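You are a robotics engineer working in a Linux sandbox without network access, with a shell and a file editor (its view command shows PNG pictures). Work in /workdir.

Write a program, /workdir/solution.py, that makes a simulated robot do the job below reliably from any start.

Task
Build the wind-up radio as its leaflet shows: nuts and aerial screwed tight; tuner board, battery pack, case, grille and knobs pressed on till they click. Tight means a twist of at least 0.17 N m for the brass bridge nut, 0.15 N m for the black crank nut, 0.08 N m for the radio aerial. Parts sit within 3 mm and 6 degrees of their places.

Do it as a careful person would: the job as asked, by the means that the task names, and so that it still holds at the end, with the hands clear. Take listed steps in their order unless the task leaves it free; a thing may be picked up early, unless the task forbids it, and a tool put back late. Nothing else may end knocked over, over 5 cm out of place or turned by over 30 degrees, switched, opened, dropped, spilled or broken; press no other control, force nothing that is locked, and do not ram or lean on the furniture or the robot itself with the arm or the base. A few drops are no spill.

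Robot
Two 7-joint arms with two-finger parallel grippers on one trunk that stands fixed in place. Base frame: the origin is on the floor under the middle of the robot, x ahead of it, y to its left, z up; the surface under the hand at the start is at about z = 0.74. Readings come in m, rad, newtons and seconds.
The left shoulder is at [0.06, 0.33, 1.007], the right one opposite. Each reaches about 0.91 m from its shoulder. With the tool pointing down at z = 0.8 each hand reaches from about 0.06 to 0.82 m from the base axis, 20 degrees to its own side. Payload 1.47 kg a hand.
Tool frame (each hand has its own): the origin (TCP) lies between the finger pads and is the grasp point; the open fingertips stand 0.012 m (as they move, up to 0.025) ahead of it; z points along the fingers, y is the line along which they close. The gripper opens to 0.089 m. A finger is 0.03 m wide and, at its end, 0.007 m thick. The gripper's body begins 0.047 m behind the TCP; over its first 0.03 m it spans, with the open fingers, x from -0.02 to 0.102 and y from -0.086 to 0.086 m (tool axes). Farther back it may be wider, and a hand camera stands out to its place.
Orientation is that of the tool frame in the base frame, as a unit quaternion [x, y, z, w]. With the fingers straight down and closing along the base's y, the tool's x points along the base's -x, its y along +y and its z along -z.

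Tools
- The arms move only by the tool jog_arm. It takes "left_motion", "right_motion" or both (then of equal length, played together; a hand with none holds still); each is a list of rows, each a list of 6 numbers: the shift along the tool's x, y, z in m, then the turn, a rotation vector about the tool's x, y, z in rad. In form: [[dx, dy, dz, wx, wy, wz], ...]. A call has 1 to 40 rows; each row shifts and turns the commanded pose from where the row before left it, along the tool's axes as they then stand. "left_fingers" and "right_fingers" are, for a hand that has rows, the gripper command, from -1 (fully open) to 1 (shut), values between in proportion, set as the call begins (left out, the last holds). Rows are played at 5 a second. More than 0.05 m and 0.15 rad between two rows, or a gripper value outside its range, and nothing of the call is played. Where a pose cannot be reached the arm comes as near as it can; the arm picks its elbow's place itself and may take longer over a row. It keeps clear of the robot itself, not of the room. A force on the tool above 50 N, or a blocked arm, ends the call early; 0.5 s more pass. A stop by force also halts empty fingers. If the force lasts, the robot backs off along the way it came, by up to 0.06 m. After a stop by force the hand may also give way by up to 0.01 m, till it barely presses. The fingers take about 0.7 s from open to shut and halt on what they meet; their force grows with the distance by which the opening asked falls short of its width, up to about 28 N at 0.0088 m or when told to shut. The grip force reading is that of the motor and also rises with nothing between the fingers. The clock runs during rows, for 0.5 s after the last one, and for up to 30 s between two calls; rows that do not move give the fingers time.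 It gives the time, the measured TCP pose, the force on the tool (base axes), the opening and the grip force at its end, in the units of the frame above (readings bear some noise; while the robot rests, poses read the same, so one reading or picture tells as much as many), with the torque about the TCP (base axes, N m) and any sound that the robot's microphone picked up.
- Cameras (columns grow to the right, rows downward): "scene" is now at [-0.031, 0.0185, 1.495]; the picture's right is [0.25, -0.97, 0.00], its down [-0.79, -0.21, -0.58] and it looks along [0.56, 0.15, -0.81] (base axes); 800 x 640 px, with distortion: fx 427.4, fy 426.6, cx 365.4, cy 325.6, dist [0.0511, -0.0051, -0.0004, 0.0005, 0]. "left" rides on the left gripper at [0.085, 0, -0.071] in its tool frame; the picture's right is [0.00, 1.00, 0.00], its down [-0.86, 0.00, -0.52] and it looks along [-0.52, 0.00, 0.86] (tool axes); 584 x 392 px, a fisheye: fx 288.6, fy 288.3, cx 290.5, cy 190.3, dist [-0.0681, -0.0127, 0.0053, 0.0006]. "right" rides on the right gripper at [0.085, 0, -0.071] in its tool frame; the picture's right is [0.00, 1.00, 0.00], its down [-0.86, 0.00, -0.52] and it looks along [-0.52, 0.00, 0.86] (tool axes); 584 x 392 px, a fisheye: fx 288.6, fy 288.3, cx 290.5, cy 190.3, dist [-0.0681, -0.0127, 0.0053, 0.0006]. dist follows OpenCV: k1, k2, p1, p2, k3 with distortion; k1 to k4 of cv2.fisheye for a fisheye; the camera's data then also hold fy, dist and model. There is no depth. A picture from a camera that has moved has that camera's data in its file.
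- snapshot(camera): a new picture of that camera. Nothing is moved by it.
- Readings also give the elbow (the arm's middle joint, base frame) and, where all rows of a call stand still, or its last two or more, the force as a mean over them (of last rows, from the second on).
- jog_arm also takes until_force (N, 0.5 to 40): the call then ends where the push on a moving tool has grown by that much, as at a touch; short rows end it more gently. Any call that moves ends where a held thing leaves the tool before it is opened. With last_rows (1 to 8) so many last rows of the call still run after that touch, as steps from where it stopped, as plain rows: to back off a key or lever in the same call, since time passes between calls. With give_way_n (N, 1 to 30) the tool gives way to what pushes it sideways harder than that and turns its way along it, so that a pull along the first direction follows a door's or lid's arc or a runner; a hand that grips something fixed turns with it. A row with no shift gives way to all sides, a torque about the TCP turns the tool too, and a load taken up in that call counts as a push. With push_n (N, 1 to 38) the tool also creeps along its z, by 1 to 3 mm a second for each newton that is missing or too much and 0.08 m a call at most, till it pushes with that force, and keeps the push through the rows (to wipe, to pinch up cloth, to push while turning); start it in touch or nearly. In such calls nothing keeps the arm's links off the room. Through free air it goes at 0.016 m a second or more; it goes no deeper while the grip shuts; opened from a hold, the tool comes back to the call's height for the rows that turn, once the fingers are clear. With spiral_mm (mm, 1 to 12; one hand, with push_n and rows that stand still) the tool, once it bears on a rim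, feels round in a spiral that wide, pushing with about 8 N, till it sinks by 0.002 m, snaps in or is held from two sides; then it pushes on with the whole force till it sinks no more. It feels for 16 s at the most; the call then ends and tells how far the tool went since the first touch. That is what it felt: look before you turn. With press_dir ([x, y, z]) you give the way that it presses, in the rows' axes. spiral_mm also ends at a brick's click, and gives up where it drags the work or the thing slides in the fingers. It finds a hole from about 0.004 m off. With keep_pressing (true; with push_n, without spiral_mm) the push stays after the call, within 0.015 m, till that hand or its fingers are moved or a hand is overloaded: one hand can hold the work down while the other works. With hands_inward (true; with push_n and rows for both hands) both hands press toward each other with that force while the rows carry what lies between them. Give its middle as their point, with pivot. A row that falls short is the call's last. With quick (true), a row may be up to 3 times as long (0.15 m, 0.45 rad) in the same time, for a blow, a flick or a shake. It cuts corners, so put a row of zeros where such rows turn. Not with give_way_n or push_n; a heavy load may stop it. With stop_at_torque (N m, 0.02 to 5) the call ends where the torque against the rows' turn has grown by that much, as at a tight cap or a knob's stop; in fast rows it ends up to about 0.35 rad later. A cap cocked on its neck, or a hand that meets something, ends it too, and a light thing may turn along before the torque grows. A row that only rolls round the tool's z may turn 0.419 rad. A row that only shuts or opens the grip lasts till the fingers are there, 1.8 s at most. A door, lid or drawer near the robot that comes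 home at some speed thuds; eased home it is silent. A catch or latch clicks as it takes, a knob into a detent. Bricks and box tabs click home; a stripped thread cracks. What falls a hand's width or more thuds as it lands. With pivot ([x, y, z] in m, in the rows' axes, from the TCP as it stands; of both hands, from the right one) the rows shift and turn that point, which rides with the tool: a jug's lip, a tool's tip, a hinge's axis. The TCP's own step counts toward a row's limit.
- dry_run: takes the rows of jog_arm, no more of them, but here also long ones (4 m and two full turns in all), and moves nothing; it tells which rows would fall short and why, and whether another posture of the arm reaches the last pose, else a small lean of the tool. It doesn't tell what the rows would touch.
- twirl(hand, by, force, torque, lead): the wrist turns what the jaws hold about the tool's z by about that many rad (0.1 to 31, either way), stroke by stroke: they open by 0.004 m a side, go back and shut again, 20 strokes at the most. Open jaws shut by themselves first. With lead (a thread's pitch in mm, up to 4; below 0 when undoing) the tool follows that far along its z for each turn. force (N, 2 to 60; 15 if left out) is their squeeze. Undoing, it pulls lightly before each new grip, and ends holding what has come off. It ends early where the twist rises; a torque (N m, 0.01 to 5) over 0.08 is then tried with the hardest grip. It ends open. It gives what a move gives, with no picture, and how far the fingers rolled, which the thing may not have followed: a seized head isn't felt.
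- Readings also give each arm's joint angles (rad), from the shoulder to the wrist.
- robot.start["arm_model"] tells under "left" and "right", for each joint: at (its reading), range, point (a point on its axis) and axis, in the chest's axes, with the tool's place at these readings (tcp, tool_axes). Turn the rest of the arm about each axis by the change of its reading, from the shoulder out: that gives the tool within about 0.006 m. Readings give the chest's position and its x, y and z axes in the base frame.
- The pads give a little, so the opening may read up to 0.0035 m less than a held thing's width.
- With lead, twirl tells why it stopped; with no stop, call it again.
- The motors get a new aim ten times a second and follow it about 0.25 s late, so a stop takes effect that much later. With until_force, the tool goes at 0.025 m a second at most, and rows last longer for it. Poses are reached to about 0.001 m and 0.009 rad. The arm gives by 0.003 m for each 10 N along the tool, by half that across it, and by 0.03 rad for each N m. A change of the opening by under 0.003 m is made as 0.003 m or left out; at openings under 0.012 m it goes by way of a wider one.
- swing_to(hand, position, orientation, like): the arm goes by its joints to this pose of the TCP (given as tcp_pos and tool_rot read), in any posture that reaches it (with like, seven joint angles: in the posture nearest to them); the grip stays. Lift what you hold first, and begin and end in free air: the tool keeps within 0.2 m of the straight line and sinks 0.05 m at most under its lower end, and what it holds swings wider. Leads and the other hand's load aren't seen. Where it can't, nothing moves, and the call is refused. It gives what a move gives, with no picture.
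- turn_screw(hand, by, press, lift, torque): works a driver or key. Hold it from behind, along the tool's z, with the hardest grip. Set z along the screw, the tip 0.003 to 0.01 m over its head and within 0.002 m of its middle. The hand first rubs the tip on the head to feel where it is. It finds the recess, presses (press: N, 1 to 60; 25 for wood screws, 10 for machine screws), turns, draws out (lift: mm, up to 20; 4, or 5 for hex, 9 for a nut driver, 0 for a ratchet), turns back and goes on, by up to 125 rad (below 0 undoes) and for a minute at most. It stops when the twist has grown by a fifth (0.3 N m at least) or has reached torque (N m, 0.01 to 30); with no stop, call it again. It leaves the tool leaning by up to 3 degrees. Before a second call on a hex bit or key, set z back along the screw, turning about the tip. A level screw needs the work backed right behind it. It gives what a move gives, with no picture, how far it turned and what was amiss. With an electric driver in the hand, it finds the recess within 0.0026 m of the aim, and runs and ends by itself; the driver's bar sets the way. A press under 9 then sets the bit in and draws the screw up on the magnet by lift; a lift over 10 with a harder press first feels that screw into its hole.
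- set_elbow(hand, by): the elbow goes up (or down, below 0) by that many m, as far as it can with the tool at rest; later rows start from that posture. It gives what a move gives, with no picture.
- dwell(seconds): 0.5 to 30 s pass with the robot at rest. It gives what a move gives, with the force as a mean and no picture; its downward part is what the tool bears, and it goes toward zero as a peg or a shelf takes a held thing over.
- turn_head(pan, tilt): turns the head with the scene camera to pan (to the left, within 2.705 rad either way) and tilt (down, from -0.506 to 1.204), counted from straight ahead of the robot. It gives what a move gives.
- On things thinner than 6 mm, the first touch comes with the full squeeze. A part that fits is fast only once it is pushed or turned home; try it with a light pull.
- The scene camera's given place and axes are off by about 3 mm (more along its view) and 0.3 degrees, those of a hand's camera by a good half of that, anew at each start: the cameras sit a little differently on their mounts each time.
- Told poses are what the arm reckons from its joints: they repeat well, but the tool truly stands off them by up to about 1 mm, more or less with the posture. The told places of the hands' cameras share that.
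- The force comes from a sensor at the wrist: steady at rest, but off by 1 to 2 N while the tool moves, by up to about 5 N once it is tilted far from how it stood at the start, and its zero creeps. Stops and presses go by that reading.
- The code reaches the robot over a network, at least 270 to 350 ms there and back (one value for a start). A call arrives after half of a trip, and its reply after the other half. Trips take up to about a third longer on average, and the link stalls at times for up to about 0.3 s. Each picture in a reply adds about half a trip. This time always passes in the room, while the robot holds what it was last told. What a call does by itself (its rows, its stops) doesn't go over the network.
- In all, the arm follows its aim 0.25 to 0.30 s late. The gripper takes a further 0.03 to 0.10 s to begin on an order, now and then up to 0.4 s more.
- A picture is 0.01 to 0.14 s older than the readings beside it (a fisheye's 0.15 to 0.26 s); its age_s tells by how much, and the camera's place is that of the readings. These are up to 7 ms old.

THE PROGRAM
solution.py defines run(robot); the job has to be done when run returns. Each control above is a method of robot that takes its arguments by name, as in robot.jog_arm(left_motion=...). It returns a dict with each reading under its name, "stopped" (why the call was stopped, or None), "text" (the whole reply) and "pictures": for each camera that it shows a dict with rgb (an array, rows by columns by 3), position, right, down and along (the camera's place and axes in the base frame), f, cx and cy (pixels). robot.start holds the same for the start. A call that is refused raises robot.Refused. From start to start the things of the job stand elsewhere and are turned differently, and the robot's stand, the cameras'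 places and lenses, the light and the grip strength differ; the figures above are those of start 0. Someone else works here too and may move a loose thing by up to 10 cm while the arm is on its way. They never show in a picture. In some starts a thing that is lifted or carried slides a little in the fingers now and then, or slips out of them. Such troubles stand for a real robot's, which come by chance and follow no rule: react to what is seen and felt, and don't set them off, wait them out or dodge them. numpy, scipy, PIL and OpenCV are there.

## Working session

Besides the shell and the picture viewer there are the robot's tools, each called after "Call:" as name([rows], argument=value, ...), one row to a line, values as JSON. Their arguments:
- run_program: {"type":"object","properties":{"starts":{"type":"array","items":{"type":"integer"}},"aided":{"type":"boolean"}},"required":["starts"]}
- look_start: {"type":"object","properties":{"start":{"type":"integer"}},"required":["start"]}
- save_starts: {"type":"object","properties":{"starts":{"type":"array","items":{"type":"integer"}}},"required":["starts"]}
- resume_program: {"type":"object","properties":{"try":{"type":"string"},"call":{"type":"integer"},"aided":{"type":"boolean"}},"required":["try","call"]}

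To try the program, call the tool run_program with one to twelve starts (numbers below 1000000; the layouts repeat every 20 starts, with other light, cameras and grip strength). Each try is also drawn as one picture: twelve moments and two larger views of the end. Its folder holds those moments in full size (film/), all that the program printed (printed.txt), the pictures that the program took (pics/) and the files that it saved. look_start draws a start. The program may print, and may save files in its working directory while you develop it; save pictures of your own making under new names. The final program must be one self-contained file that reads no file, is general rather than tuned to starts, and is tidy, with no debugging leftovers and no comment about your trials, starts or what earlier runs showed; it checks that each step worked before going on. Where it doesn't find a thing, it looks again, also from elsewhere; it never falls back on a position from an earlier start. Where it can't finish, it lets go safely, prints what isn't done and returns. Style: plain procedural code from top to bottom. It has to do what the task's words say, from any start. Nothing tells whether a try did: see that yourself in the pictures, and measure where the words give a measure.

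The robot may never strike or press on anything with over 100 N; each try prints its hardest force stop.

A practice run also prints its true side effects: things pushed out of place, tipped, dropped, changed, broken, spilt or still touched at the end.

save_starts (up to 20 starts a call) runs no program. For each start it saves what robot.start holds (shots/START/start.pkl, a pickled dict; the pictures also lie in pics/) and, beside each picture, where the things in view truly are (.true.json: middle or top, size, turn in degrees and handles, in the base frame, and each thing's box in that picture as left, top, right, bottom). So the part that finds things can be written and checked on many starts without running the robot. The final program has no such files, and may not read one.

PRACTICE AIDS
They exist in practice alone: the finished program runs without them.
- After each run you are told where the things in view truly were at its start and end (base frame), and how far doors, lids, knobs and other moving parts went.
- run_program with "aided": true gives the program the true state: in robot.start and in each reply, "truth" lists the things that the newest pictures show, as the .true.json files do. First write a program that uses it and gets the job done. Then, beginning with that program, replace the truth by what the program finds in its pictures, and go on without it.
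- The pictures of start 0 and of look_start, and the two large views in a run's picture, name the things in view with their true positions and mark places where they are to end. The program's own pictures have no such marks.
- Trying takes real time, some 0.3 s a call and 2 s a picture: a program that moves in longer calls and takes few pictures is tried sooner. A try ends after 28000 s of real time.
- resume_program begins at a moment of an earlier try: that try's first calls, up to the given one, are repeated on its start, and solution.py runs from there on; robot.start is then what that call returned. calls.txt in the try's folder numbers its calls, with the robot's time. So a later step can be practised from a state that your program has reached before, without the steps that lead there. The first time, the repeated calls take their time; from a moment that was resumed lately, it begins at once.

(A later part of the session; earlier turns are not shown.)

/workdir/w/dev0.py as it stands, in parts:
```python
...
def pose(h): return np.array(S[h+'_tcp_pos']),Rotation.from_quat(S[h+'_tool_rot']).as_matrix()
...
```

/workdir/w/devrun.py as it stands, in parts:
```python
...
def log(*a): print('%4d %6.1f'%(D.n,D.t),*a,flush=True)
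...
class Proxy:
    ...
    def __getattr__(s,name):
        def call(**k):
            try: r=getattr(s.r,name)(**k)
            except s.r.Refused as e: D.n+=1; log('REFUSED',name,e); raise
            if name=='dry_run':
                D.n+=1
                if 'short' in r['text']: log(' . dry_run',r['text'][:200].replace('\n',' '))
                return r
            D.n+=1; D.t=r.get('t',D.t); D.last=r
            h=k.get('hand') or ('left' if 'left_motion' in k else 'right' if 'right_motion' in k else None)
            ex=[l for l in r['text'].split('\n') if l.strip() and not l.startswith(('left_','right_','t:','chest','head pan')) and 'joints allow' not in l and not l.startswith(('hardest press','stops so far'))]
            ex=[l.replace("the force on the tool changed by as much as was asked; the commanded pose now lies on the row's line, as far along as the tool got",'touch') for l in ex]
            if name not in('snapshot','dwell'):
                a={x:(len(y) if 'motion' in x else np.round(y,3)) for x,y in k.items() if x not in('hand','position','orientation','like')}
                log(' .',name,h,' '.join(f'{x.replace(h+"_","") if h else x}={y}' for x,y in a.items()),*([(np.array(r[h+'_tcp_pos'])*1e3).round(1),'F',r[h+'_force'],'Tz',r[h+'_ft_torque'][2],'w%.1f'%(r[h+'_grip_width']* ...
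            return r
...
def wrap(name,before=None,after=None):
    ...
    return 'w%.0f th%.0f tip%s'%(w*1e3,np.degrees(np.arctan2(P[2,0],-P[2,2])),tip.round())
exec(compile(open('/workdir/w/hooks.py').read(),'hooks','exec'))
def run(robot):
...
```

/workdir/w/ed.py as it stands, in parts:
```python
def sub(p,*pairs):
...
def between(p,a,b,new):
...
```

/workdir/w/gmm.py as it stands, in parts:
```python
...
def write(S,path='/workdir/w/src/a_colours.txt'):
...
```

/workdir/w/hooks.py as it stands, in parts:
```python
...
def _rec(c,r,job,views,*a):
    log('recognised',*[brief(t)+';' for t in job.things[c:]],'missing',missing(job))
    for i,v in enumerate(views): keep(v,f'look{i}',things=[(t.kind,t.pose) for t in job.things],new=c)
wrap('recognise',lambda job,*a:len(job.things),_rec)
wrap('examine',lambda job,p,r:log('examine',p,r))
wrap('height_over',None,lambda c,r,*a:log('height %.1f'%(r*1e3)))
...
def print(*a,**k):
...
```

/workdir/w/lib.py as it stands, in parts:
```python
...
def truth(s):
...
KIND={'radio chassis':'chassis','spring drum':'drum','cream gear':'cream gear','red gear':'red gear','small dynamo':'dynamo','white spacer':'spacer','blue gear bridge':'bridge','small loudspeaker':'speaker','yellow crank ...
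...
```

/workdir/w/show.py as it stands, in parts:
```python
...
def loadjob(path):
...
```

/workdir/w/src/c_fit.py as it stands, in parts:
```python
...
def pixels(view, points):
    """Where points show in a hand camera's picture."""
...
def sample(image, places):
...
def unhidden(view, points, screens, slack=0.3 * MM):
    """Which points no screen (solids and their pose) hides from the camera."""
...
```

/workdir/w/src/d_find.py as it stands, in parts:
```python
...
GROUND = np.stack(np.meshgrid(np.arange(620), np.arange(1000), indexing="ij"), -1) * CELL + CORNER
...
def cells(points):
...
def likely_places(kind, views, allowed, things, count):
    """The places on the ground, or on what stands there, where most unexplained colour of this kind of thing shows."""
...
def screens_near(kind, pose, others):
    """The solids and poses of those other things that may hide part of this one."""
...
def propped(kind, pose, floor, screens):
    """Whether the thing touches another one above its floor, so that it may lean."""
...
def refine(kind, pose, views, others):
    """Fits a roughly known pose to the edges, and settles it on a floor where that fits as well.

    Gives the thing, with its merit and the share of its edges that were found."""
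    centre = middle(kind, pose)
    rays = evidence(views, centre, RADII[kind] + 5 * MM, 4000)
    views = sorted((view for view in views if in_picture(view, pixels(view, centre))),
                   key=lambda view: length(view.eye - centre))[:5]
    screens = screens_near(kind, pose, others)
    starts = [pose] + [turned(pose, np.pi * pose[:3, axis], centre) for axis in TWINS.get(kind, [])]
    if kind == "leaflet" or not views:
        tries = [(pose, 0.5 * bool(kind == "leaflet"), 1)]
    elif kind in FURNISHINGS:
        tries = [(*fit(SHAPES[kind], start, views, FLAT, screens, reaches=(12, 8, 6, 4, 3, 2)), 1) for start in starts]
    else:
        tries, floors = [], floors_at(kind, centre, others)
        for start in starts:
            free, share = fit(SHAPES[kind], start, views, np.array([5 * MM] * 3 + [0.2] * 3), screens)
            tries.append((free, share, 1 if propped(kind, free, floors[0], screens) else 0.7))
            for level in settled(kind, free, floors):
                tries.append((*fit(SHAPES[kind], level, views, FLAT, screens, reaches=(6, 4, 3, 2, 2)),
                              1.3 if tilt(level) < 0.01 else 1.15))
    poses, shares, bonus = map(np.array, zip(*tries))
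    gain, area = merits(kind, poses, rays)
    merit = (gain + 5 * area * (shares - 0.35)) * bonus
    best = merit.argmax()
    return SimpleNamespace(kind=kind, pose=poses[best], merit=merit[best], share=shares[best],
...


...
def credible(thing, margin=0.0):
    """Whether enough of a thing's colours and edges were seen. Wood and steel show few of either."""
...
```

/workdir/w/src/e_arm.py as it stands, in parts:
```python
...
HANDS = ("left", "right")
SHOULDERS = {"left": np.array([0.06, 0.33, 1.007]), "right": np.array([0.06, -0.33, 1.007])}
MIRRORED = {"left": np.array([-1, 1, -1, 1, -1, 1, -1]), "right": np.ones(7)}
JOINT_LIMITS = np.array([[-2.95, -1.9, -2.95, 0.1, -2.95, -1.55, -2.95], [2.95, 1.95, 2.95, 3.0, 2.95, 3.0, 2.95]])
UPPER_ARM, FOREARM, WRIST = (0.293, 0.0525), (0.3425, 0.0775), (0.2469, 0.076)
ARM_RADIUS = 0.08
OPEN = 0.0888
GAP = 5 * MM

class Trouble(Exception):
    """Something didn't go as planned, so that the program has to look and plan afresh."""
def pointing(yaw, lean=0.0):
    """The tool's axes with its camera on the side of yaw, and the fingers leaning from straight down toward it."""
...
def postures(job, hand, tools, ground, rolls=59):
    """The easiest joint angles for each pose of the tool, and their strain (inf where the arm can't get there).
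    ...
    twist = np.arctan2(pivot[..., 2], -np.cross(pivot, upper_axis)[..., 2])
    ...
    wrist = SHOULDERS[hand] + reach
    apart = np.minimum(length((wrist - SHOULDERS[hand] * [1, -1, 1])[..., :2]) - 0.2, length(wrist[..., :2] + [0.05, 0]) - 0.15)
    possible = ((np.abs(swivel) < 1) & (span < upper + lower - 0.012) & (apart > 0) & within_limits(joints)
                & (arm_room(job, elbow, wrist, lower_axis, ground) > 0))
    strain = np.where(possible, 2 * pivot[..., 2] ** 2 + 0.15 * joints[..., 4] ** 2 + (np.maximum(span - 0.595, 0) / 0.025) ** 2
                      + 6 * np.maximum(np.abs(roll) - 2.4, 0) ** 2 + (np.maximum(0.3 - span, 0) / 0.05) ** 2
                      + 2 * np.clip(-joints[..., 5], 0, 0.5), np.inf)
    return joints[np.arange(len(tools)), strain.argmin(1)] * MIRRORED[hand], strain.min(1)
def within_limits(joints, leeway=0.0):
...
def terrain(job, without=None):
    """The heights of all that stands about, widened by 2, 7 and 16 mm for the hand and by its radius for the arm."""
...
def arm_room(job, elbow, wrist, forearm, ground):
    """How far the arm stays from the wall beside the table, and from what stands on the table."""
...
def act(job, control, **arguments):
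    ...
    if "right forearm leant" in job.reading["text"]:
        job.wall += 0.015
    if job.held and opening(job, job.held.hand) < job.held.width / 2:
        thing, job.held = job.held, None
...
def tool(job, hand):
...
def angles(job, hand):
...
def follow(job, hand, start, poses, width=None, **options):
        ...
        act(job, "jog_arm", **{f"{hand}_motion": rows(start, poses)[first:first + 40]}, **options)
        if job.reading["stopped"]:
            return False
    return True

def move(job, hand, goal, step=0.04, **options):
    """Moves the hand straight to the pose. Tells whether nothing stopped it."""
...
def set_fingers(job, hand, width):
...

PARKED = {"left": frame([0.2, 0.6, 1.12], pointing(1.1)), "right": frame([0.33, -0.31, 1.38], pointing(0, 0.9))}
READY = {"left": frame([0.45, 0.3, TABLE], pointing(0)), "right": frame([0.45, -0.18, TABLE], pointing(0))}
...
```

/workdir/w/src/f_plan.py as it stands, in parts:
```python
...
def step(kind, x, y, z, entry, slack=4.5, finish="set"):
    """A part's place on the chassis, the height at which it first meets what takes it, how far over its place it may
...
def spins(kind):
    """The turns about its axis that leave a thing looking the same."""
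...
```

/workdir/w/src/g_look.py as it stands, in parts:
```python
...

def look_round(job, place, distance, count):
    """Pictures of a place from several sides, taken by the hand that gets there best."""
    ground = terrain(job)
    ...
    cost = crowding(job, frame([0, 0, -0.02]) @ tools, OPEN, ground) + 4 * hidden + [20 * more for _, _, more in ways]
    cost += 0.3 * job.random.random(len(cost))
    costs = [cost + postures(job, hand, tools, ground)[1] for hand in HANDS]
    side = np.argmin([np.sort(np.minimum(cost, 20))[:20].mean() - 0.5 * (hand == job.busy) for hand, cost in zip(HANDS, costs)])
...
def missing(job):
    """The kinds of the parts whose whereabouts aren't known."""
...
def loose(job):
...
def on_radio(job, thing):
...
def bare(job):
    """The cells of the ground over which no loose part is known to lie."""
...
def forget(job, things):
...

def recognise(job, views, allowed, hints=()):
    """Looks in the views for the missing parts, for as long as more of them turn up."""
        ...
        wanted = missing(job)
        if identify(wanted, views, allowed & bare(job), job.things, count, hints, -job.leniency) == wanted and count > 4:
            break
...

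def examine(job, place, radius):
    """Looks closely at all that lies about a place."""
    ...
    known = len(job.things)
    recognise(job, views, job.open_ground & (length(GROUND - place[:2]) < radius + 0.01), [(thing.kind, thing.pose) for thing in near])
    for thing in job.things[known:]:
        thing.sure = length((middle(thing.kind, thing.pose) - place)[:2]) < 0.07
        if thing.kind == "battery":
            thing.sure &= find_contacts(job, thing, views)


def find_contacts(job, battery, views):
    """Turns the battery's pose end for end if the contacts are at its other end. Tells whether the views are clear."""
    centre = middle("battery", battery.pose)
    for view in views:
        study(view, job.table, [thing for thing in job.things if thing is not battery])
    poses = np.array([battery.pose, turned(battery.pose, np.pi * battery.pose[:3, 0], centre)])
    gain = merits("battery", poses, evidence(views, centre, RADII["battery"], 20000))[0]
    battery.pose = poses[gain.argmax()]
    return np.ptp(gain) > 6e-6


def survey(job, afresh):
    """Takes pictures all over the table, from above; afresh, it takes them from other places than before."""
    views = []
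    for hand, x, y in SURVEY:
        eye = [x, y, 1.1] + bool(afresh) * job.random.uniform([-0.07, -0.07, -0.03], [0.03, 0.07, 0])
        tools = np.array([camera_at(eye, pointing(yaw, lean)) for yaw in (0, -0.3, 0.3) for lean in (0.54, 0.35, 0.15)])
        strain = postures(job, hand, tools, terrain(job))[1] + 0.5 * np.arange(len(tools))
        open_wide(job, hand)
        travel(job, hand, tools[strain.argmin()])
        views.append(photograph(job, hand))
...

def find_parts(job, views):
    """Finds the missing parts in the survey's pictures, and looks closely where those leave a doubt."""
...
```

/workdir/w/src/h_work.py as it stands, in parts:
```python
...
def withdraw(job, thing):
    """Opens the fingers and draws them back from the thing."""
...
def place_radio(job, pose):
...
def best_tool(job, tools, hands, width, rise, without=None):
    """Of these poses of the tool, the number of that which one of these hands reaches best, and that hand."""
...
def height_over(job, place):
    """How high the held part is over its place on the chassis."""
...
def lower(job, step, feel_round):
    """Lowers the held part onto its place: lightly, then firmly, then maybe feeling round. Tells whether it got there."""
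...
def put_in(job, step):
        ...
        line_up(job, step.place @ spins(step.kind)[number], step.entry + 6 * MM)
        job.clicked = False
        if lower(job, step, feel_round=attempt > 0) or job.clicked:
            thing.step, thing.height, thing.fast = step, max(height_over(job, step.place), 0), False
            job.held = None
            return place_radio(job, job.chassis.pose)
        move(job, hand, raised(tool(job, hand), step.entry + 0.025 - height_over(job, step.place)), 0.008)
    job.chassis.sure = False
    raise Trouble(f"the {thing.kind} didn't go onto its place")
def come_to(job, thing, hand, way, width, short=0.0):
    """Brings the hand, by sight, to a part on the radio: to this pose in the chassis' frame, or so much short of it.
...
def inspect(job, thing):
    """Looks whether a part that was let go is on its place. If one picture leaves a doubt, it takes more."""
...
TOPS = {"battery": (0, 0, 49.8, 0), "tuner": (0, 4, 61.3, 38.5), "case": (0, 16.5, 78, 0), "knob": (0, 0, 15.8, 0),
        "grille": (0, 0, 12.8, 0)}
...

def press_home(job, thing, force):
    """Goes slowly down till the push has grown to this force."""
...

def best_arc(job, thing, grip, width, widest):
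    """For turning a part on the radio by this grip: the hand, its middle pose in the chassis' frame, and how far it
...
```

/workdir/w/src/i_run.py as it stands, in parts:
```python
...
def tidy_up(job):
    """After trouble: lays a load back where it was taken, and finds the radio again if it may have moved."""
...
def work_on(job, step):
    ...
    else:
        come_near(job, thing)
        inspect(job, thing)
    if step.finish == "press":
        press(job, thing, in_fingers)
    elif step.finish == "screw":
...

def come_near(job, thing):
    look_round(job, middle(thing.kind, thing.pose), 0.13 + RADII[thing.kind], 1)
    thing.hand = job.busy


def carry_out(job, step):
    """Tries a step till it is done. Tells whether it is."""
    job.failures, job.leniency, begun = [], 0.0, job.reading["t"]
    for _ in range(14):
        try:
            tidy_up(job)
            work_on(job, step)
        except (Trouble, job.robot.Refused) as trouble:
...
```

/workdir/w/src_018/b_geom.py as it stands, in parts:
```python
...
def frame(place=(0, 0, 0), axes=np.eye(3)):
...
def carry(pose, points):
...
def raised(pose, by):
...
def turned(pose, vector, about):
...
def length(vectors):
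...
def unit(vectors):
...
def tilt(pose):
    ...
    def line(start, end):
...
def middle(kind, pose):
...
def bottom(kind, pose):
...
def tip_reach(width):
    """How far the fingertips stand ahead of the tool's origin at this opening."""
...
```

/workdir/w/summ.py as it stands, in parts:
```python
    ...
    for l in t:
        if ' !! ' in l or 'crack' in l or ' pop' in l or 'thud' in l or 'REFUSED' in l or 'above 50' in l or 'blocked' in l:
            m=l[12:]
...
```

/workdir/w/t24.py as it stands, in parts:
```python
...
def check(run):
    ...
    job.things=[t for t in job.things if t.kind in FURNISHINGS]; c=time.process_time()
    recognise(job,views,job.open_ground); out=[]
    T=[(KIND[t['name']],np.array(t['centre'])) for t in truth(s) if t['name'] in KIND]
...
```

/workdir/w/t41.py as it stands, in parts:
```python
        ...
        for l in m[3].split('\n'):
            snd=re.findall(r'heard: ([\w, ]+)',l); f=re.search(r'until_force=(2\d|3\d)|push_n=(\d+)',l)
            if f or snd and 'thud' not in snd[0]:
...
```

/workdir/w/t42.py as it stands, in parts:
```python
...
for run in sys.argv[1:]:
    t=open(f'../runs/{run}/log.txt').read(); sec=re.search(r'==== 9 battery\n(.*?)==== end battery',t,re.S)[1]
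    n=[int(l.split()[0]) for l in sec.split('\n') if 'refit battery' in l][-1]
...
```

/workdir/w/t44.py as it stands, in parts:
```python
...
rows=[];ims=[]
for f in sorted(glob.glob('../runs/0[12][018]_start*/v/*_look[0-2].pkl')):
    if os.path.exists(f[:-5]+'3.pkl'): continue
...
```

```bash
cd /workdir/w; cat > t48.py <<'E'
from show import *
import re,collections
S=collections.defaultdict(list)
for d in sorted(glob.glob('../runs/0[12][018]_start*')):
    if d[8:11] not in('018','020','021'): continue
    s=int(d.split('start')[1]); T=[(KIND[t['name']],np.array(t['centre'])*1e3) for t in truth(s) if t['name'] in KIND]; prev=''
    ex=False
    for l in open(d+'/log.txt'):
        if ' examine ' in l: ex=True
        if ' recognised ' in l and ex:
            ex=False
            for m in re.finditer(r'([a-z][a-z ]*)\[([-\d. ]+)\] tilt(\d+) c([-\d.]+) s([\d.]+)',l.split('recognised')[1]):
                k=m[1].strip(); p=np.array(m[2].split(),float); e=[length(p-q) for kk,q in T if kk==k]; sc=float(m[4])+5*float(m[5])
                S[k].append((sc,min(e) if e else -1,d[8:].replace('start',''),l.split()[0],m[3],p[2],m[4]))
for k,v in S.items():
    v.sort(); ok=[x[0] for x in v if 0<=x[1]<4]
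    print(k,len(v),'true min',np.round(ok[:4],1),'| others<4.2:',' '.join('%.1f(c%s %s:%s t%s z%.0f)'%(x[0],x[6],x[2],x[3],x[4],x[5]) for x in v if not 0<=x[1]<4 and x[0]<4.2)[:420])
E
python3 t48.py
```

```text
dynamo 26 true min [2.8 3.  3.2 3.4] | others<4.2: 2.7(c1.2 018_2:75 t53 z759) 2.9(c0.9 020_49:140 t90 z754) 2.9(c0.8 020_49:96 t90 z766) 3.0(c1.2 020_21:199 t90 z754) 3.1(c1.3 020_21:134 t90 z754) 3.2(c1.3 020_21:238 t0 z756) 3.3(c1.2 020_21:173 t90 z754) 3.4(c1.0 020_27:123 t90 z754) 3.4(c0.9 020_49:201 t0 z756) 3.4(c1.2 020_31:111 t0 z756) 3.4(c0.9 020_49:178 t0 z756) 3.5(c1.3 020_27:84 t97 z764) 3.6(c1.4 018_0:126 t0 z756) 3.7(c1.2 020_21:117 t90 z754) 3.7(c1.4 0
battery 25 true min [3.4 3.5 3.5 3.6] | others<4.2: 3.5(c1.9 021_51:697 t90 z747) 3.8(c2.2 021_58:599 t90 z747) 3.8(c2.3 021_58:583 t90 z747) 4.0(c2.0 018_3:519 t93 z748)
cream gear 28 true min [3.1 3.6 4.4 4.4] | others<4.2: 2.0(c-0.5 020_25:331 t0 z769) 2.0(c-0.1 020_25:299 t46 z758) 2.3(c0.2 020_25:249 t24 z763) 2.4(c0.1 020_25:265 t14 z761) 2.6(c0.2 020_25:281 t33 z759) 2.7(c-0.4 020_25:203 t48 z756) 2.7(c0.0 020_25:161 t147 z759) 2.8(c0.3 020_25:315 t27 z764) 2.8(c0.2 020_25:219 t43 z757) 3.7(c0.9 020_25:187 t21 z761) 4.1(c1.6 020_27:455 t46 z758) 4.2(c1.6 020_27:530 t46 z758)
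red gear 12 true min [3.6 3.7 4.2 4.4] | others<4.2: 3.8(c1.5 020_35:704 t99 z774) 3.9(c2.2 018_10:267 t64 z765) 4.0(c1.5 020_35:679 t98 z774) 4.1(c2.1 018_10:198 t180 z756)
drum 19 true min [3.8 3.8 4.2 4.3] | others<4.2: 2.5(c0.9 020_38:158 t105 z769) 2.8(c0.6 020_27:321 t105 z758) 3.1(c0.7 020_34:146 t105 z758) 3.1(c0.7 020_34:188 t105 z758) 3.1(c0.9 020_27:281 t109 z770) 3.3(c1.1 020_27:248 t105 z769) 4.0(c0.9 018_2:177 t0 z780) 4.0(c1.7 021_53:72 t0 z780) 4.2(c1.5 020_21:326 t11 z797)
tuner 33 true min [3.6 3.8 4.4 4.4] | others<4.2: 3.9(c1.4 021_45:627 t0 z771)
aerial 24 true min [] | others<4.2: 2.8(c0.3 018_3:61 t0 z798) 3.2(c0.4 021_58:46 t0 z798) 3.2(c0.7 018_12:817 t0 z798) 3.3(c0.4 021_45:43 t0 z798) 3.4(c0.4 020_49:46 t0 z798) 3.5(c0.6 020_21:77 t0 z798) 3.5(c0.3 020_27:46 t0 z798) 3.5(c0.6 021_47:280 t0 z798) 3.6(c1.0 021_47:411 t0 z798) 3.6(c0.6 018_6:43 t0 z798) 3.7(c0.9 021_47:495 t0 z798) 3.8(c0.4 021_47:246 t0 z798) 3.9(c0.5 018_8:127 t0 z798) 3.9(c0.8 021_47:445 t0 z798) 3.9(c0.5 021_47:510 t0 z
brass nut 21 true min [4.5 4.6 5.2 5.2] | others<4.2: 3.7(c1.4 020_21:564 t177 z799)
crank 64 true min [3.9 3.9 3.9 4. ] | others<4.2: 
spacer 36 true min [3.8 4.  4.4 4.8] | others<4.2: 2.5(c0.5 021_47:571 t0 z769) 2.5(c0.6 020_31:301 t108 z786) 2.5(c-0.2 021_47:477 t89 z743) 2.7(c-0.1 021_47:379 t94 z743) 3.0(c1.4 021_47:587 t72 z778) 3.0(c0.5 020_31:334 t89 z773) 3.1(c-0.0 021_47:329 t86 z740) 3.2(c0.5 021_47:411 t100 z737) 3.3(c1.2 021_53:185 t90 z762) 3.3(c-0.1 021_47:395 t90 z744) 3.5(c0.3 021_47:45 t86 z750) 3.5(c0.3 020_31:352 t0 z784) 3.6(c-0.3 021_47:264 t92 z740) 3.8(c0.3 021_47:427 t103 z
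speaker 3 true min [3.2] | others<4.2: 3.8(c1.8 018_8:809 t71 z761)
black nut 16 true min [] | others<4.2: 3.6(c1.4 021_47:45 t93 z738) 3.7(c1.2 021_55:109 t180 z749) 3.8(c0.6 020_35:249 t0 z749) 4.0(c0.7 020_35:618 t0 z749)
knob 1 true min [] | others<4.2: 
bridge 6 true min [4.4 4.6 5.5 6.3] | others<4.2: 
```

```bash
cd /workdir/w; f(){ awk -v a=$2 -v b=$3 '$1>=a && $1<=b' ../runs/$1/log.txt | cut -c1-${4:-190} | sed 's/jog_arm //; s/motion=/m/; s/until_force/uf/; s/stopped in //; s/(left hand)//;s/(right hand)//'; }; echo 69; f 021_start69 488 493 260; echo 58; f 021_start58 484 496; f 021_start58 528 548 260| grep -v swing; echo 51;  f 021_start51 1370 1380 260
```

```text
69
 488  843.3  . left m1 fingers=1.0 [316.5 158.1 771. ] F [0.2, -0.3, -0.5] Tz -0.07 w28.7 
 489  844.7  . left m3 [316.3 158.3 795.5] F [0.2, -0.3, -1.3] Tz -0.08 w28.7 
 490  846.5  . left m4 [315.2 158.  942.3] F [0.1, -0.5, -1.1] Tz -0.07 w28.7 
 491  846.5 REFUSED swing_to it found no way there; nothing moved
 492  846.5 REFUSED swing_to it found no way there; nothing moved
 492  846.5 !! battery: the hand found no way
58
 484  862.4  . right m1 [378.   49.7 780.2] F [-0.4, 0.6, 0.3] Tz -0.05 w38.3 
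 485  864.2  . right m4 uf=5.0 [368.3  58.3 769.5] F [-0.7, 0.4, 0.7] Tz -0.08 w38.3 
 486  865.5  . right m1 fingers=1.0 [368.6  58.1 769.7] F [-0.6, 0.0, 0.9] Tz -0.1 w28.7 
 487  867.0  . right m3 [368.7  57.9 794.8] F [-0.6, 0.6, 0.0] Tz -0.07 w28.7 
 489  871.7  . right m17 [484.2 -20.7 847.2] F [0.1, 0.0, -0.4] Tz 0.04 w28.7 
 491  873.0 load battery 0.57 [4.14 4.25 4.25] [-0.9 -0.  -0.1] [-0.   0.1  0.1]
 491  873.0 radio 0.30 [2.6 0.4 0.6] [-0.  -0.1 -0. ]
 492  875.5  . right m2 [484.8 -23.2 827.6] F [-0.1, -0.1, -0.4] Tz 0.06 w28.7 
 494  876.8 load battery 0.60 [3.61 4.08 4.08] [ 1.3  0.  -1.2] [-0.   1.8  0. ]
 494  876.8 radio 0.20 the radio isn't where it was
 494  876.8 !! battery: the radio isn't where it was
 496  882.8  . right m17 [368.1  60.7 794.8] F [-0.4, 0.5, 0.1] Tz -0.06 w28.7 
 528  936.9  . right m5 [354.8  66.2 843.1] F [-0.2, -0.1, 0.5] Tz -0.02 w88.4 
 530  938.3 recognised battery[347.  80. 747.] tilt90 c2.1 s0.35?; missing []
 530  938.3 plan battery[347.  80. 747.] tilt90 c2.1 s0.35 right cost 5.5  w28 th-40 tip[-8.  0. 36.] pick 50 1s
 531  943.0  . right m1 fingers=0.144 [354.9  66.2 843.4] F [-0.4, -0.1, 0.5] Tz -0.03 w37.6 
 532  943.0  . dry_run right hand would fall short: row 10 (row 10: the arm would meet the other arm; short by 0.009 m and 0.122 rad; another posture of the arm reaches the last pose)
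 533  945.1  . right m4 [354.1  65.6 936.7] F [-0.2, -0.7, 0.7] Tz -0.04 w37.6 
 535  947.8  . dry_run right hand would fall short: row 12 (row 12: the arm would meet the other arm; short by 0.025 m and 0.07 rad; another posture of the arm reaches the last pose)
 535  947.8 !! battery: the hand found no way
 535  947.8 plan battery[347.  80. 747.] tilt90 c2.1 s0.35 right cost 6.3  w28 th50 tip[-6.  0. 35.] pick -40 1s
 536  950.4  . right m1 fingers=0.144 [ 450.3 -180.5 1054.8] F [0.1, 0.0, 0.2] Tz 0.01 w37.6 
 538  953.0  . dry_run right hand would fall short: row 3, 4, 5, 6 (row 3: the arm would meet the other arm; short by 0.022 m and 0.0 rad; another posture of the arm reaches the last pose)
 539  953.0  . dry_run right hand would fall short: row 24, 25, 26 (row 24: the arm would meet the other arm; short by 0.005 m and 0.227 rad; another posture of the arm reaches the last pose)
 540  953.0  . dry_run right hand would fall short: row 3, 4, 5, 6 (row 3: the arm would meet the other arm; short by 0.022 m and 0.0 rad; another posture of the arm reaches the last pose)
 541  953.0  . dry_run right hand would fall short: row 24, 25, 26 (row 24: the arm would meet the other arm; short by 0.005 m and 0.227 rad; another posture of the arm reaches the last pose)
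 544  959.5  . dry_run right hand would fall short: row 3, 4, 5, 6 (row 3: the arm would meet the other arm; short by 0.022 m and 0.0 rad; another posture of the arm reaches the last pose)
 545  959.5  . dry_run right hand would fall short: row 24, 25, 26 (row 24: the arm would meet the other arm; short by 0.005 m and 0.244 rad; another posture of the arm reaches the last pose)
 546  959.5  . dry_run right hand would fall short: row 3, 4, 5, 6 (row 3: the arm would meet the other arm; short by 0.022 m and 0.0 rad; another posture of the arm reaches the last pose)
 547  959.5  . dry_run right hand would fall short: row 24, 25, 26 (row 24: the arm would meet the other arm; short by 0.005 m and 0.244 rad; another posture of the arm reaches the last pose)
 547  959.5 !! battery: the hand found no way
 547  959.5 plan battery[347.  80. 747.] tilt90 c2.1 s0.35 left cost 1.0 RESCUE w28 th-90 tip[ 4. -0. 23.] pick 0 put 0 tilt90 [0.38 0.03] 3s
 548  966.0  . left m1 fingers=0.257 [ 199.6  599.8 1120. ] F [-0.1, 0.5, -0.2] Tz 0.0 w33.7 
51
1370 2272.9  . swing_to right  [ 383.5 -113.3  995.8] F [-0.1, -0.3, 0.0] Tz 0.0 w88.8 
1372 2275.2  . right m6 [ 382.4 -113.2  845.5] F [-0.4, 0.1, 0.2] Tz 0.02 w88.8 
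1374 2276.5 recognised black nut[ 370. -121.  749.] tilt180 c2.1 s0.70?; missing []
1374 2276.5 plan black nut[ 370. -121.  749.] tilt180 c2.1 s0.70 left cost 16.7  w25 th-120 tip[-10.   0.   3.] pick 60 put -15 tilt105 [ 0.38 -0.12] 8s
1375 2287.5  . left m1 fingers=0.221 [ 199.9  599.9 1119.7] F [0.1, 1.3, 0.2] Tz 0.01 w34.8 
1376 2289.2  . right m4 [ 383.1 -113.4  996.3] F [0.2, 0.0, -0.1] Tz 0.01 w88.8 
1377 2294.3  . swing_to right  [ 330.5 -309.6 1380. ] F [0.1, -2.1, -0.5] Tz 0.27 w88.8 
1378 2296.8  . swing_to left  [ 450.6  298.7 1125.5] F [-0.2, 1.7, 0.7] Tz -0.01 w34.8 
1379 2296.8  . dry_run left hand would fall short: row 14, 15 (row 14: the arm would meet the other arm; short by 0.006 m and 0.017 rad; another posture of the arm reaches the last pose)
1379 2296.8 !! black nut: the hand found no way
1379 2296.8 plan black nut[ 370. -121.  749.] tilt180 c2.1 s0.70 right cost 17.0  w25 th150 tip[3. 0. 7.] pick -30 put 40 tilt110 [ 0.37 -0.13] 9s
1380 2307.9  . right m1 fingers=0.221 [ 330.7 -310.1 1380.1] F [0.4, -1.4, -0.7] Tz 0.21 w34.8 
```

```bash
cd /workdir/w; python3 - <<'E'
from ed import *
sub('src/e_arm.py',
("[[-2.95, -1.9, -2.95, 0.1,","[[-2.95, -0.75, -2.95, 0.1,"),
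("""    apart = np.minimum(length((wrist - SHOULDERS[hand] * [1, -1, 1])[..., :2]) - 0.2, length(wrist[..., :2] + [0.05, 0]) - 0.15)
    possible = ((np.abs(swivel) < 1) & (span < upper + lower - 0.012) & (apart > 0) & within_limits(joints)
                & (arm_room(job, elbow, wrist, lower_axis, ground) > 0))
""","""    apart = np.minimum(length((wrist - SHOULDERS[hand] * [1, -1, 1])[..., :2]) - 0.22, length(wrist[..., :2] + [0.05, 0]) - 0.15)
    room = arm_room(job, elbow, wrist, lower_axis, ground)
    possible = (np.abs(swivel) < 1) & (span < upper + lower - 0.012) & (apart > 0) & (room > 0) & within_limits(joints)
"""),
("""                      + 2 * np.clip(-joints[..., 5], 0, 0.5), np.inf)""",
"""                      + 2 * np.clip(-joints[..., 5], 0, 0.5) + 80 * np.maximum(0.025 - room, 0)
                      + 50 * np.maximum(0.08 - apart, 0), np.inf)"""),
("        job.wall += 0.015\n","        job.wall = min(job.wall + 0.015, NEAREST_WALL)\n"),
("ARM_RADIUS = 0.08\n","ARM_RADIUS = 0.08\nNEAREST_WALL = -0.44\n"),
("""            if job.reading["stopped"]:
                return False
    except""","""            if job.reading["stopped"] or np.abs(angles(job, hand) - way[number]).max() > 0.6:
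                return False
    except"""),
("frame([0.33, -0.31, 1.38], pointing(0, 0.9))","frame([0.44, -0.31, 1.35], pointing(0, 0.75))"),
)
sub('src/g_look.py',
('''def look_round(job, place, distance, count):
    """Pictures of a place from several sides, taken by the hand that gets there best."""''',
'''def look_round(job, place, distance, count, along=np.zeros(3)):
    """Pictures of a place from several sides, taken by the hand that gets there best; if it can, along a given line."""'''),
("""    cost += 0.3 * job.random.random(len(cost))
""","""    cost += 0.3 * job.random.random(len(cost)) - 12 * np.minimum(np.abs(unit(eyes - place) @ along), 0.6)
"""),
("""        if thing.kind == "battery":
            thing.sure &= find_contacts(job, thing, views)
""","""        if thing.kind == "battery" and thing.sure and not find_contacts(job, thing, views):
            thing.sure = find_contacts(job, thing, look_round(job, middle("battery", thing.pose), 0.16, 2, thing.pose[:3, 2]))
"""),
('''def recognise(job, views, allowed, hints=()):''','''def recognise(job, views, allowed, leniency, hints=()):'''),
("count, hints, -job.leniency)","count, hints, -leniency)"),
("""    recognise(job, views, job.open_ground & (length(GROUND - place[:2]) < radius + 0.01), [(thing.kind, thing.pose) for thing in near])
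""","""    allowed = job.open_ground & (length(GROUND - place[:2]) < radius + 0.01)
    recognise(job, views, allowed, leniency, [(thing.kind, thing.pose) for thing in near])
"""),
("def examine(job, place, radius):","def examine(job, place, radius, leniency=0.0):"),
)
between('src/g_look.py','def find_contacts','def survey','''def find_contacts(job, battery, views):
    """Turns the battery's pose end for end if the contacts are at its other end. Tells whether the views are clear.

    The contacts show as two spots that are less green than the end's middle."""
    screens = screens_near("battery", battery.pose, [thing for thing in job.things if thing is not battery])
    slips = np.array(list(itertools.product(np.arange(-3, 3.1, 0.5), np.arange(-2, 2.1, 0.5), (-2, 0, 2)))) * MM
    spots, vote = slips[:, None] + np.outer([-7, 7, -1.5, 0, 1.5], [0, MM, 0]), 0.0
    for view, side in itertools.product(views, (-1, 1)):
        end = battery.pose @ frame(MIDDLES["battery"] * (1 + side))
        facing = side * end[:3, 2] @ unit(view.eye - end[:3, 3])
        if facing > 0.2 and unhidden(view, carry(end, spots[len(spots) // 2]), view.screens + screens).all():
            greenness = cv2.GaussianBlur(np.log((view.rgb[..., 1] + 0.03) / (view.rgb[..., 0] + 0.03)), (0, 0), 0.7)
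            green = sample(greenness, pixels(view, carry(end, spots)))
            vote += side * (facing - 0.2) * np.sign((green[:, 2:].min(1) - green[:, :2].max(1)).max() - 0.11)
    if vote < 0:
        battery.pose = turned(battery.pose, np.pi * battery.pose[:3, 0], middle("battery", battery.pose))
    return abs(vote) > 0.1


''')
between('src/g_look.py','def find_parts',None,'''def find_parts(job, views, allowed):
    """Finds the missing parts in the survey's pictures, and looks closely where those leave a doubt."""
    unvisited = allowed.copy()
    for _ in range(4):
        for leniency in (0.0, 0.8):
            recognise(job, views, unvisited, leniency)
        for thing in loose(job):
            thing.sure = thing.sure or credible(thing, 0.5) and tilt(thing.pose) < 0.02 and thing.kind != "battery"
        places = [middle(thing.kind, thing.pose) for thing in loose(job) if not thing.sure and not credible(thing, 0.7)]
        places = [place for place in places if unvisited[cells(place)]] or [
            place + 0.015 * UP for kind in dict.fromkeys(missing(job))
            for place in likely_places(kind, views, unvisited & bare(job), job.things, 1)[:1]]
        for place in places:
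            if unvisited[cells(place)]:
                examine(job, place, 0.05)
                unvisited &= length(GROUND - place[:2]) > 0.04
        if not missing(job):
            return


def look_elsewhere(job, thing):
    """Makes sure that a part that is hard to make out was rightly recognised: if its like lies elsewhere, it wasn't."""
    views = survey(job, True)
    forget(job, [thing])
    find_parts(job, views, job.open_ground & (length(GROUND - middle(thing.kind, thing.pose)[:2]) > 0.04))
    if thing.kind in missing(job):
        job.things.append(thing)


def find(job, kind):
    """A loose part of this kind whose pose is well known; one that lies on the radio comes first. One that is gone
    is looked for nearby, then everywhere, then nearby again with less evidence asked for."""
    place = None
    for attempt in range(6):
        things = [thing for thing in loose(job) if thing.kind == kind]
        doubtful = [thing for thing in things if not thing.sure]
        if doubtful or kind in missing(job) and place is not None and attempt % 2 == 0:
            place = middle(kind, doubtful[0].pose) if doubtful else place
            for radius in (0.05, 0.13):
                examine(job, place, radius + RADII[kind] * (kind in ("case", "bridge")), job.leniency)
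                if kind not in missing(job):
                    break
                job.leniency = min(job.leniency + 0.3, 1.4)
        elif things and (kind not in missing(job) or attempt > 3):
            return max(things, key=lambda thing: on_radio(job, thing))
        else:
            find_parts(job, survey(job, True), job.open_ground)
    raise Trouble(f"the {kind} wasn't found")
''')
sub('src/d_find.py',
("""            tries.append((free, share, 1 if propped(kind, free, floors[0], screens) else 0.7))
""","""            if bottom(kind, free) > min(*floors, TABLE) - 4 * MM:
                tries.append((free, share, 1 if propped(kind, free, floors[0], screens) else 0.7))
"""))
sub('src/i_run.py',("find_parts(job, views)","find_parts(job, views, job.open_ground)"),
("""    job.failures, job.leniency, begun = [], 0.0, job.reading["t"]
    for _ in range(14):
        try:
            tidy_up(job)
""","""    job.failures, job.leniency, job.clicked, begun = [], 0.0, False, job.reading["t"]
    for attempt in range(14):
        try:
            tidy_up(job)
            doubtful = [thing for thing in loose(job) if thing.kind == step.kind and not thing.sure and not credible(thing, 0.7)]
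            if doubtful and attempt % 4 == 3:
                look_elsewhere(job, doubtful[0])
"""),
("""    else:
        come_near(job, thing)
        inspect(job, thing)
    if step.finish""","""    elif not job.clicked:
        look_round(job, middle(thing.kind, thing.pose), 0.13 + RADII[thing.kind], 1)
        thing.hand = job.busy
        inspect(job, thing)
    if step.finish"""),
("""def come_near(job, thing):
    look_round(job, middle(thing.kind, thing.pose), 0.13 + RADII[thing.kind], 1)
    thing.hand = job.busy


""",""))
sub('src/h_work.py',
("""        job.clicked = False
        if lower(job, step, feel_round=attempt > 0) or job.clicked:
            thing.step, thing.height, thing.fast = step, max(height_over(job, step.place), 0), False
            job.held = None
            return place_radio(job, job.chassis.pose)
        move(job, hand, raised(tool(job, hand), step.entry + 0.025 - height_over(job, step.place)), 0.008)
""","""        down, height = lower(job, step, feel_round=attempt > 0), height_over(job, step.place)
        upside_down = step.kind == "battery" and height < 4 * MM
        if job.clicked or down and not upside_down:
            thing.step, thing.height, thing.fast, job.held = step, max(height, 0), False, None
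            return place_radio(job, job.chassis.pose)
        move(job, hand, raised(tool(job, hand), step.entry + 0.025 - height), 0.008)
        if upside_down:
            raise Trouble("the battery met no clip, so it is upside down")
"""))
between('src/h_work.py','def press_home','def best_arc','''def press_home(job, hand, gap, force):
    """Goes slowly down, by the gap and by as much as the arm may give, till the push has grown to this force."""
    move(job, hand, raised(tool(job, hand), -gap - 0.8 * MM * force), 1.5 * MM, until_force=force)


def press_on_top(job, thing):
    """Presses on a part with the fingertips."""
    x, y, z, width = np.array(TOPS[thing.kind]) * MM
    top = frame([x, y, z + tip_reach(width)], pointing(np.pi / 2))
    turns = spins(thing.kind) if thing.kind in ROUND else np.eye(4)[None]
    ways = thing.step.place @ np.concatenate([turns @ top, turns @ top @ frame(axes=rot(np.pi * UP))])
    number, hand = best_tool(job, job.chassis.pose @ ways, HANDS, width, 0.06, thing)
    goal = come_to(job, thing, hand, ways[number], width, thing.step.slack)
    press_home(job, hand, thing.step.slack, 37)
    move(job, hand, raised(goal, 0.025), 0.01)
    set_fingers(job, hand, 0.05)


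def press(job, thing, in_fingers):
    """Presses a part home till it clicks: first as it is held, then with the fingertips and more force."""
    if in_fingers:
        if not job.clicked:
            press_home(job, thing.hand, thing.height, 26)
        thing.height = 0.0
        withdraw(job, thing)
    for _ in range(3):
        if not job.clicked:
            inspect(job, thing)
            press_on_top(job, thing)
    place_radio(job, job.chassis.pose)
    thing.fast = job.clicked
    if not thing.fast:
        thing.step, thing.sure = None, False
        raise Trouble(f"the {thing.kind} didn't click")


''')
sub('hooks.py',("lambda job,p,r:log('examine',p,r)","lambda job,p,r,*a:log('examine',p,r,*a)"))
open('hooks.py','a').write("wrap('find_contacts',None,lambda c,r,*a:log('contacts',r))\nwrap('look_elsewhere',lambda *a:log('look_elsewhere'))\n")
sub('devrun.py',("""            if name not in('snapshot','dwell'):
""","""            if name=='swing_to':
                dev=np.abs(np.array(r[h+'_joint angles'])-k['like']).max()
                if dev>.15: log('POSTURE',h,np.round(k['like'],2),np.round(r[h+'_joint angles'],2))
            if name not in('snapshot','dwell'):
"""))
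sub('summ.py',("or 'blocked' in l","or 'blocked' in l or 'POSTURE' in l or 'leant' in l"))
sub('t24.py',("recognise(job,views,job.open_ground); out=[]","recognise(job,views,job.open_ground,0); n=len(job.things); recognise(job,views,job.open_ground,.8); out=['+'+t.kind for t in job.things[n:]]"))
E
grep -n "def settled" -A14 src/d_find.py | head -3; python3 - <<'E'
import sys; sys.path.insert(0,'/workdir/w')
from show import *
job=loadjob('021_start47/s0')
for h in HANDS: print(postures(job,h,PARKED[h][None],terrain(job),233))
E
python3 t24.py 021_start47 021_start41 021_start45 021_start51 021_start53 021_start55 > f1.txt & python3 t24.py 021_start54 021_start57 021_start58 021_start59 021_start69 > f2.txt; wait; cat f1.txt f2.txt
```

```text
259:def settled(kind, pose, floors):
260-    """The pose tipped into the nearest ways of resting, each set on the nearest floor."""
261-    ups = rests(kind)[:, 2]
(array([[-1.11, -0.57,  0.01,  2.12,  0.01,  1.59, -0.  ]]), array([0.]))
(array([[ 0.07, -0.63,  0.01,  1.8 , -0.05,  1.22,  0.07]]), array([0.]))
021_start47 missing [] ['+black nut', '+spacer', 'weak aerial 2.6', 'weak black nut 3.0', 'weak spacer 3.2'] 47s
021_start41 missing [] [] 35s
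021_start45 missing [] ['weak aerial 2.9'] 35s
021_start51 missing [] [] 35s
021_start53 missing [] [] 34s
021_start55 missing [] [] 32s
021_start54 missing [] [] 32s
021_start57 missing [] ['weak tuner 3.8', 'weak red gear 3.4'] 32s
021_start58 missing [] ['weak aerial 2.7', 'WRONG spacer 5mm c0.8 s0.79'] 36s
021_start59 missing [] [] 31s
021_start69 missing [] [] 34s
```

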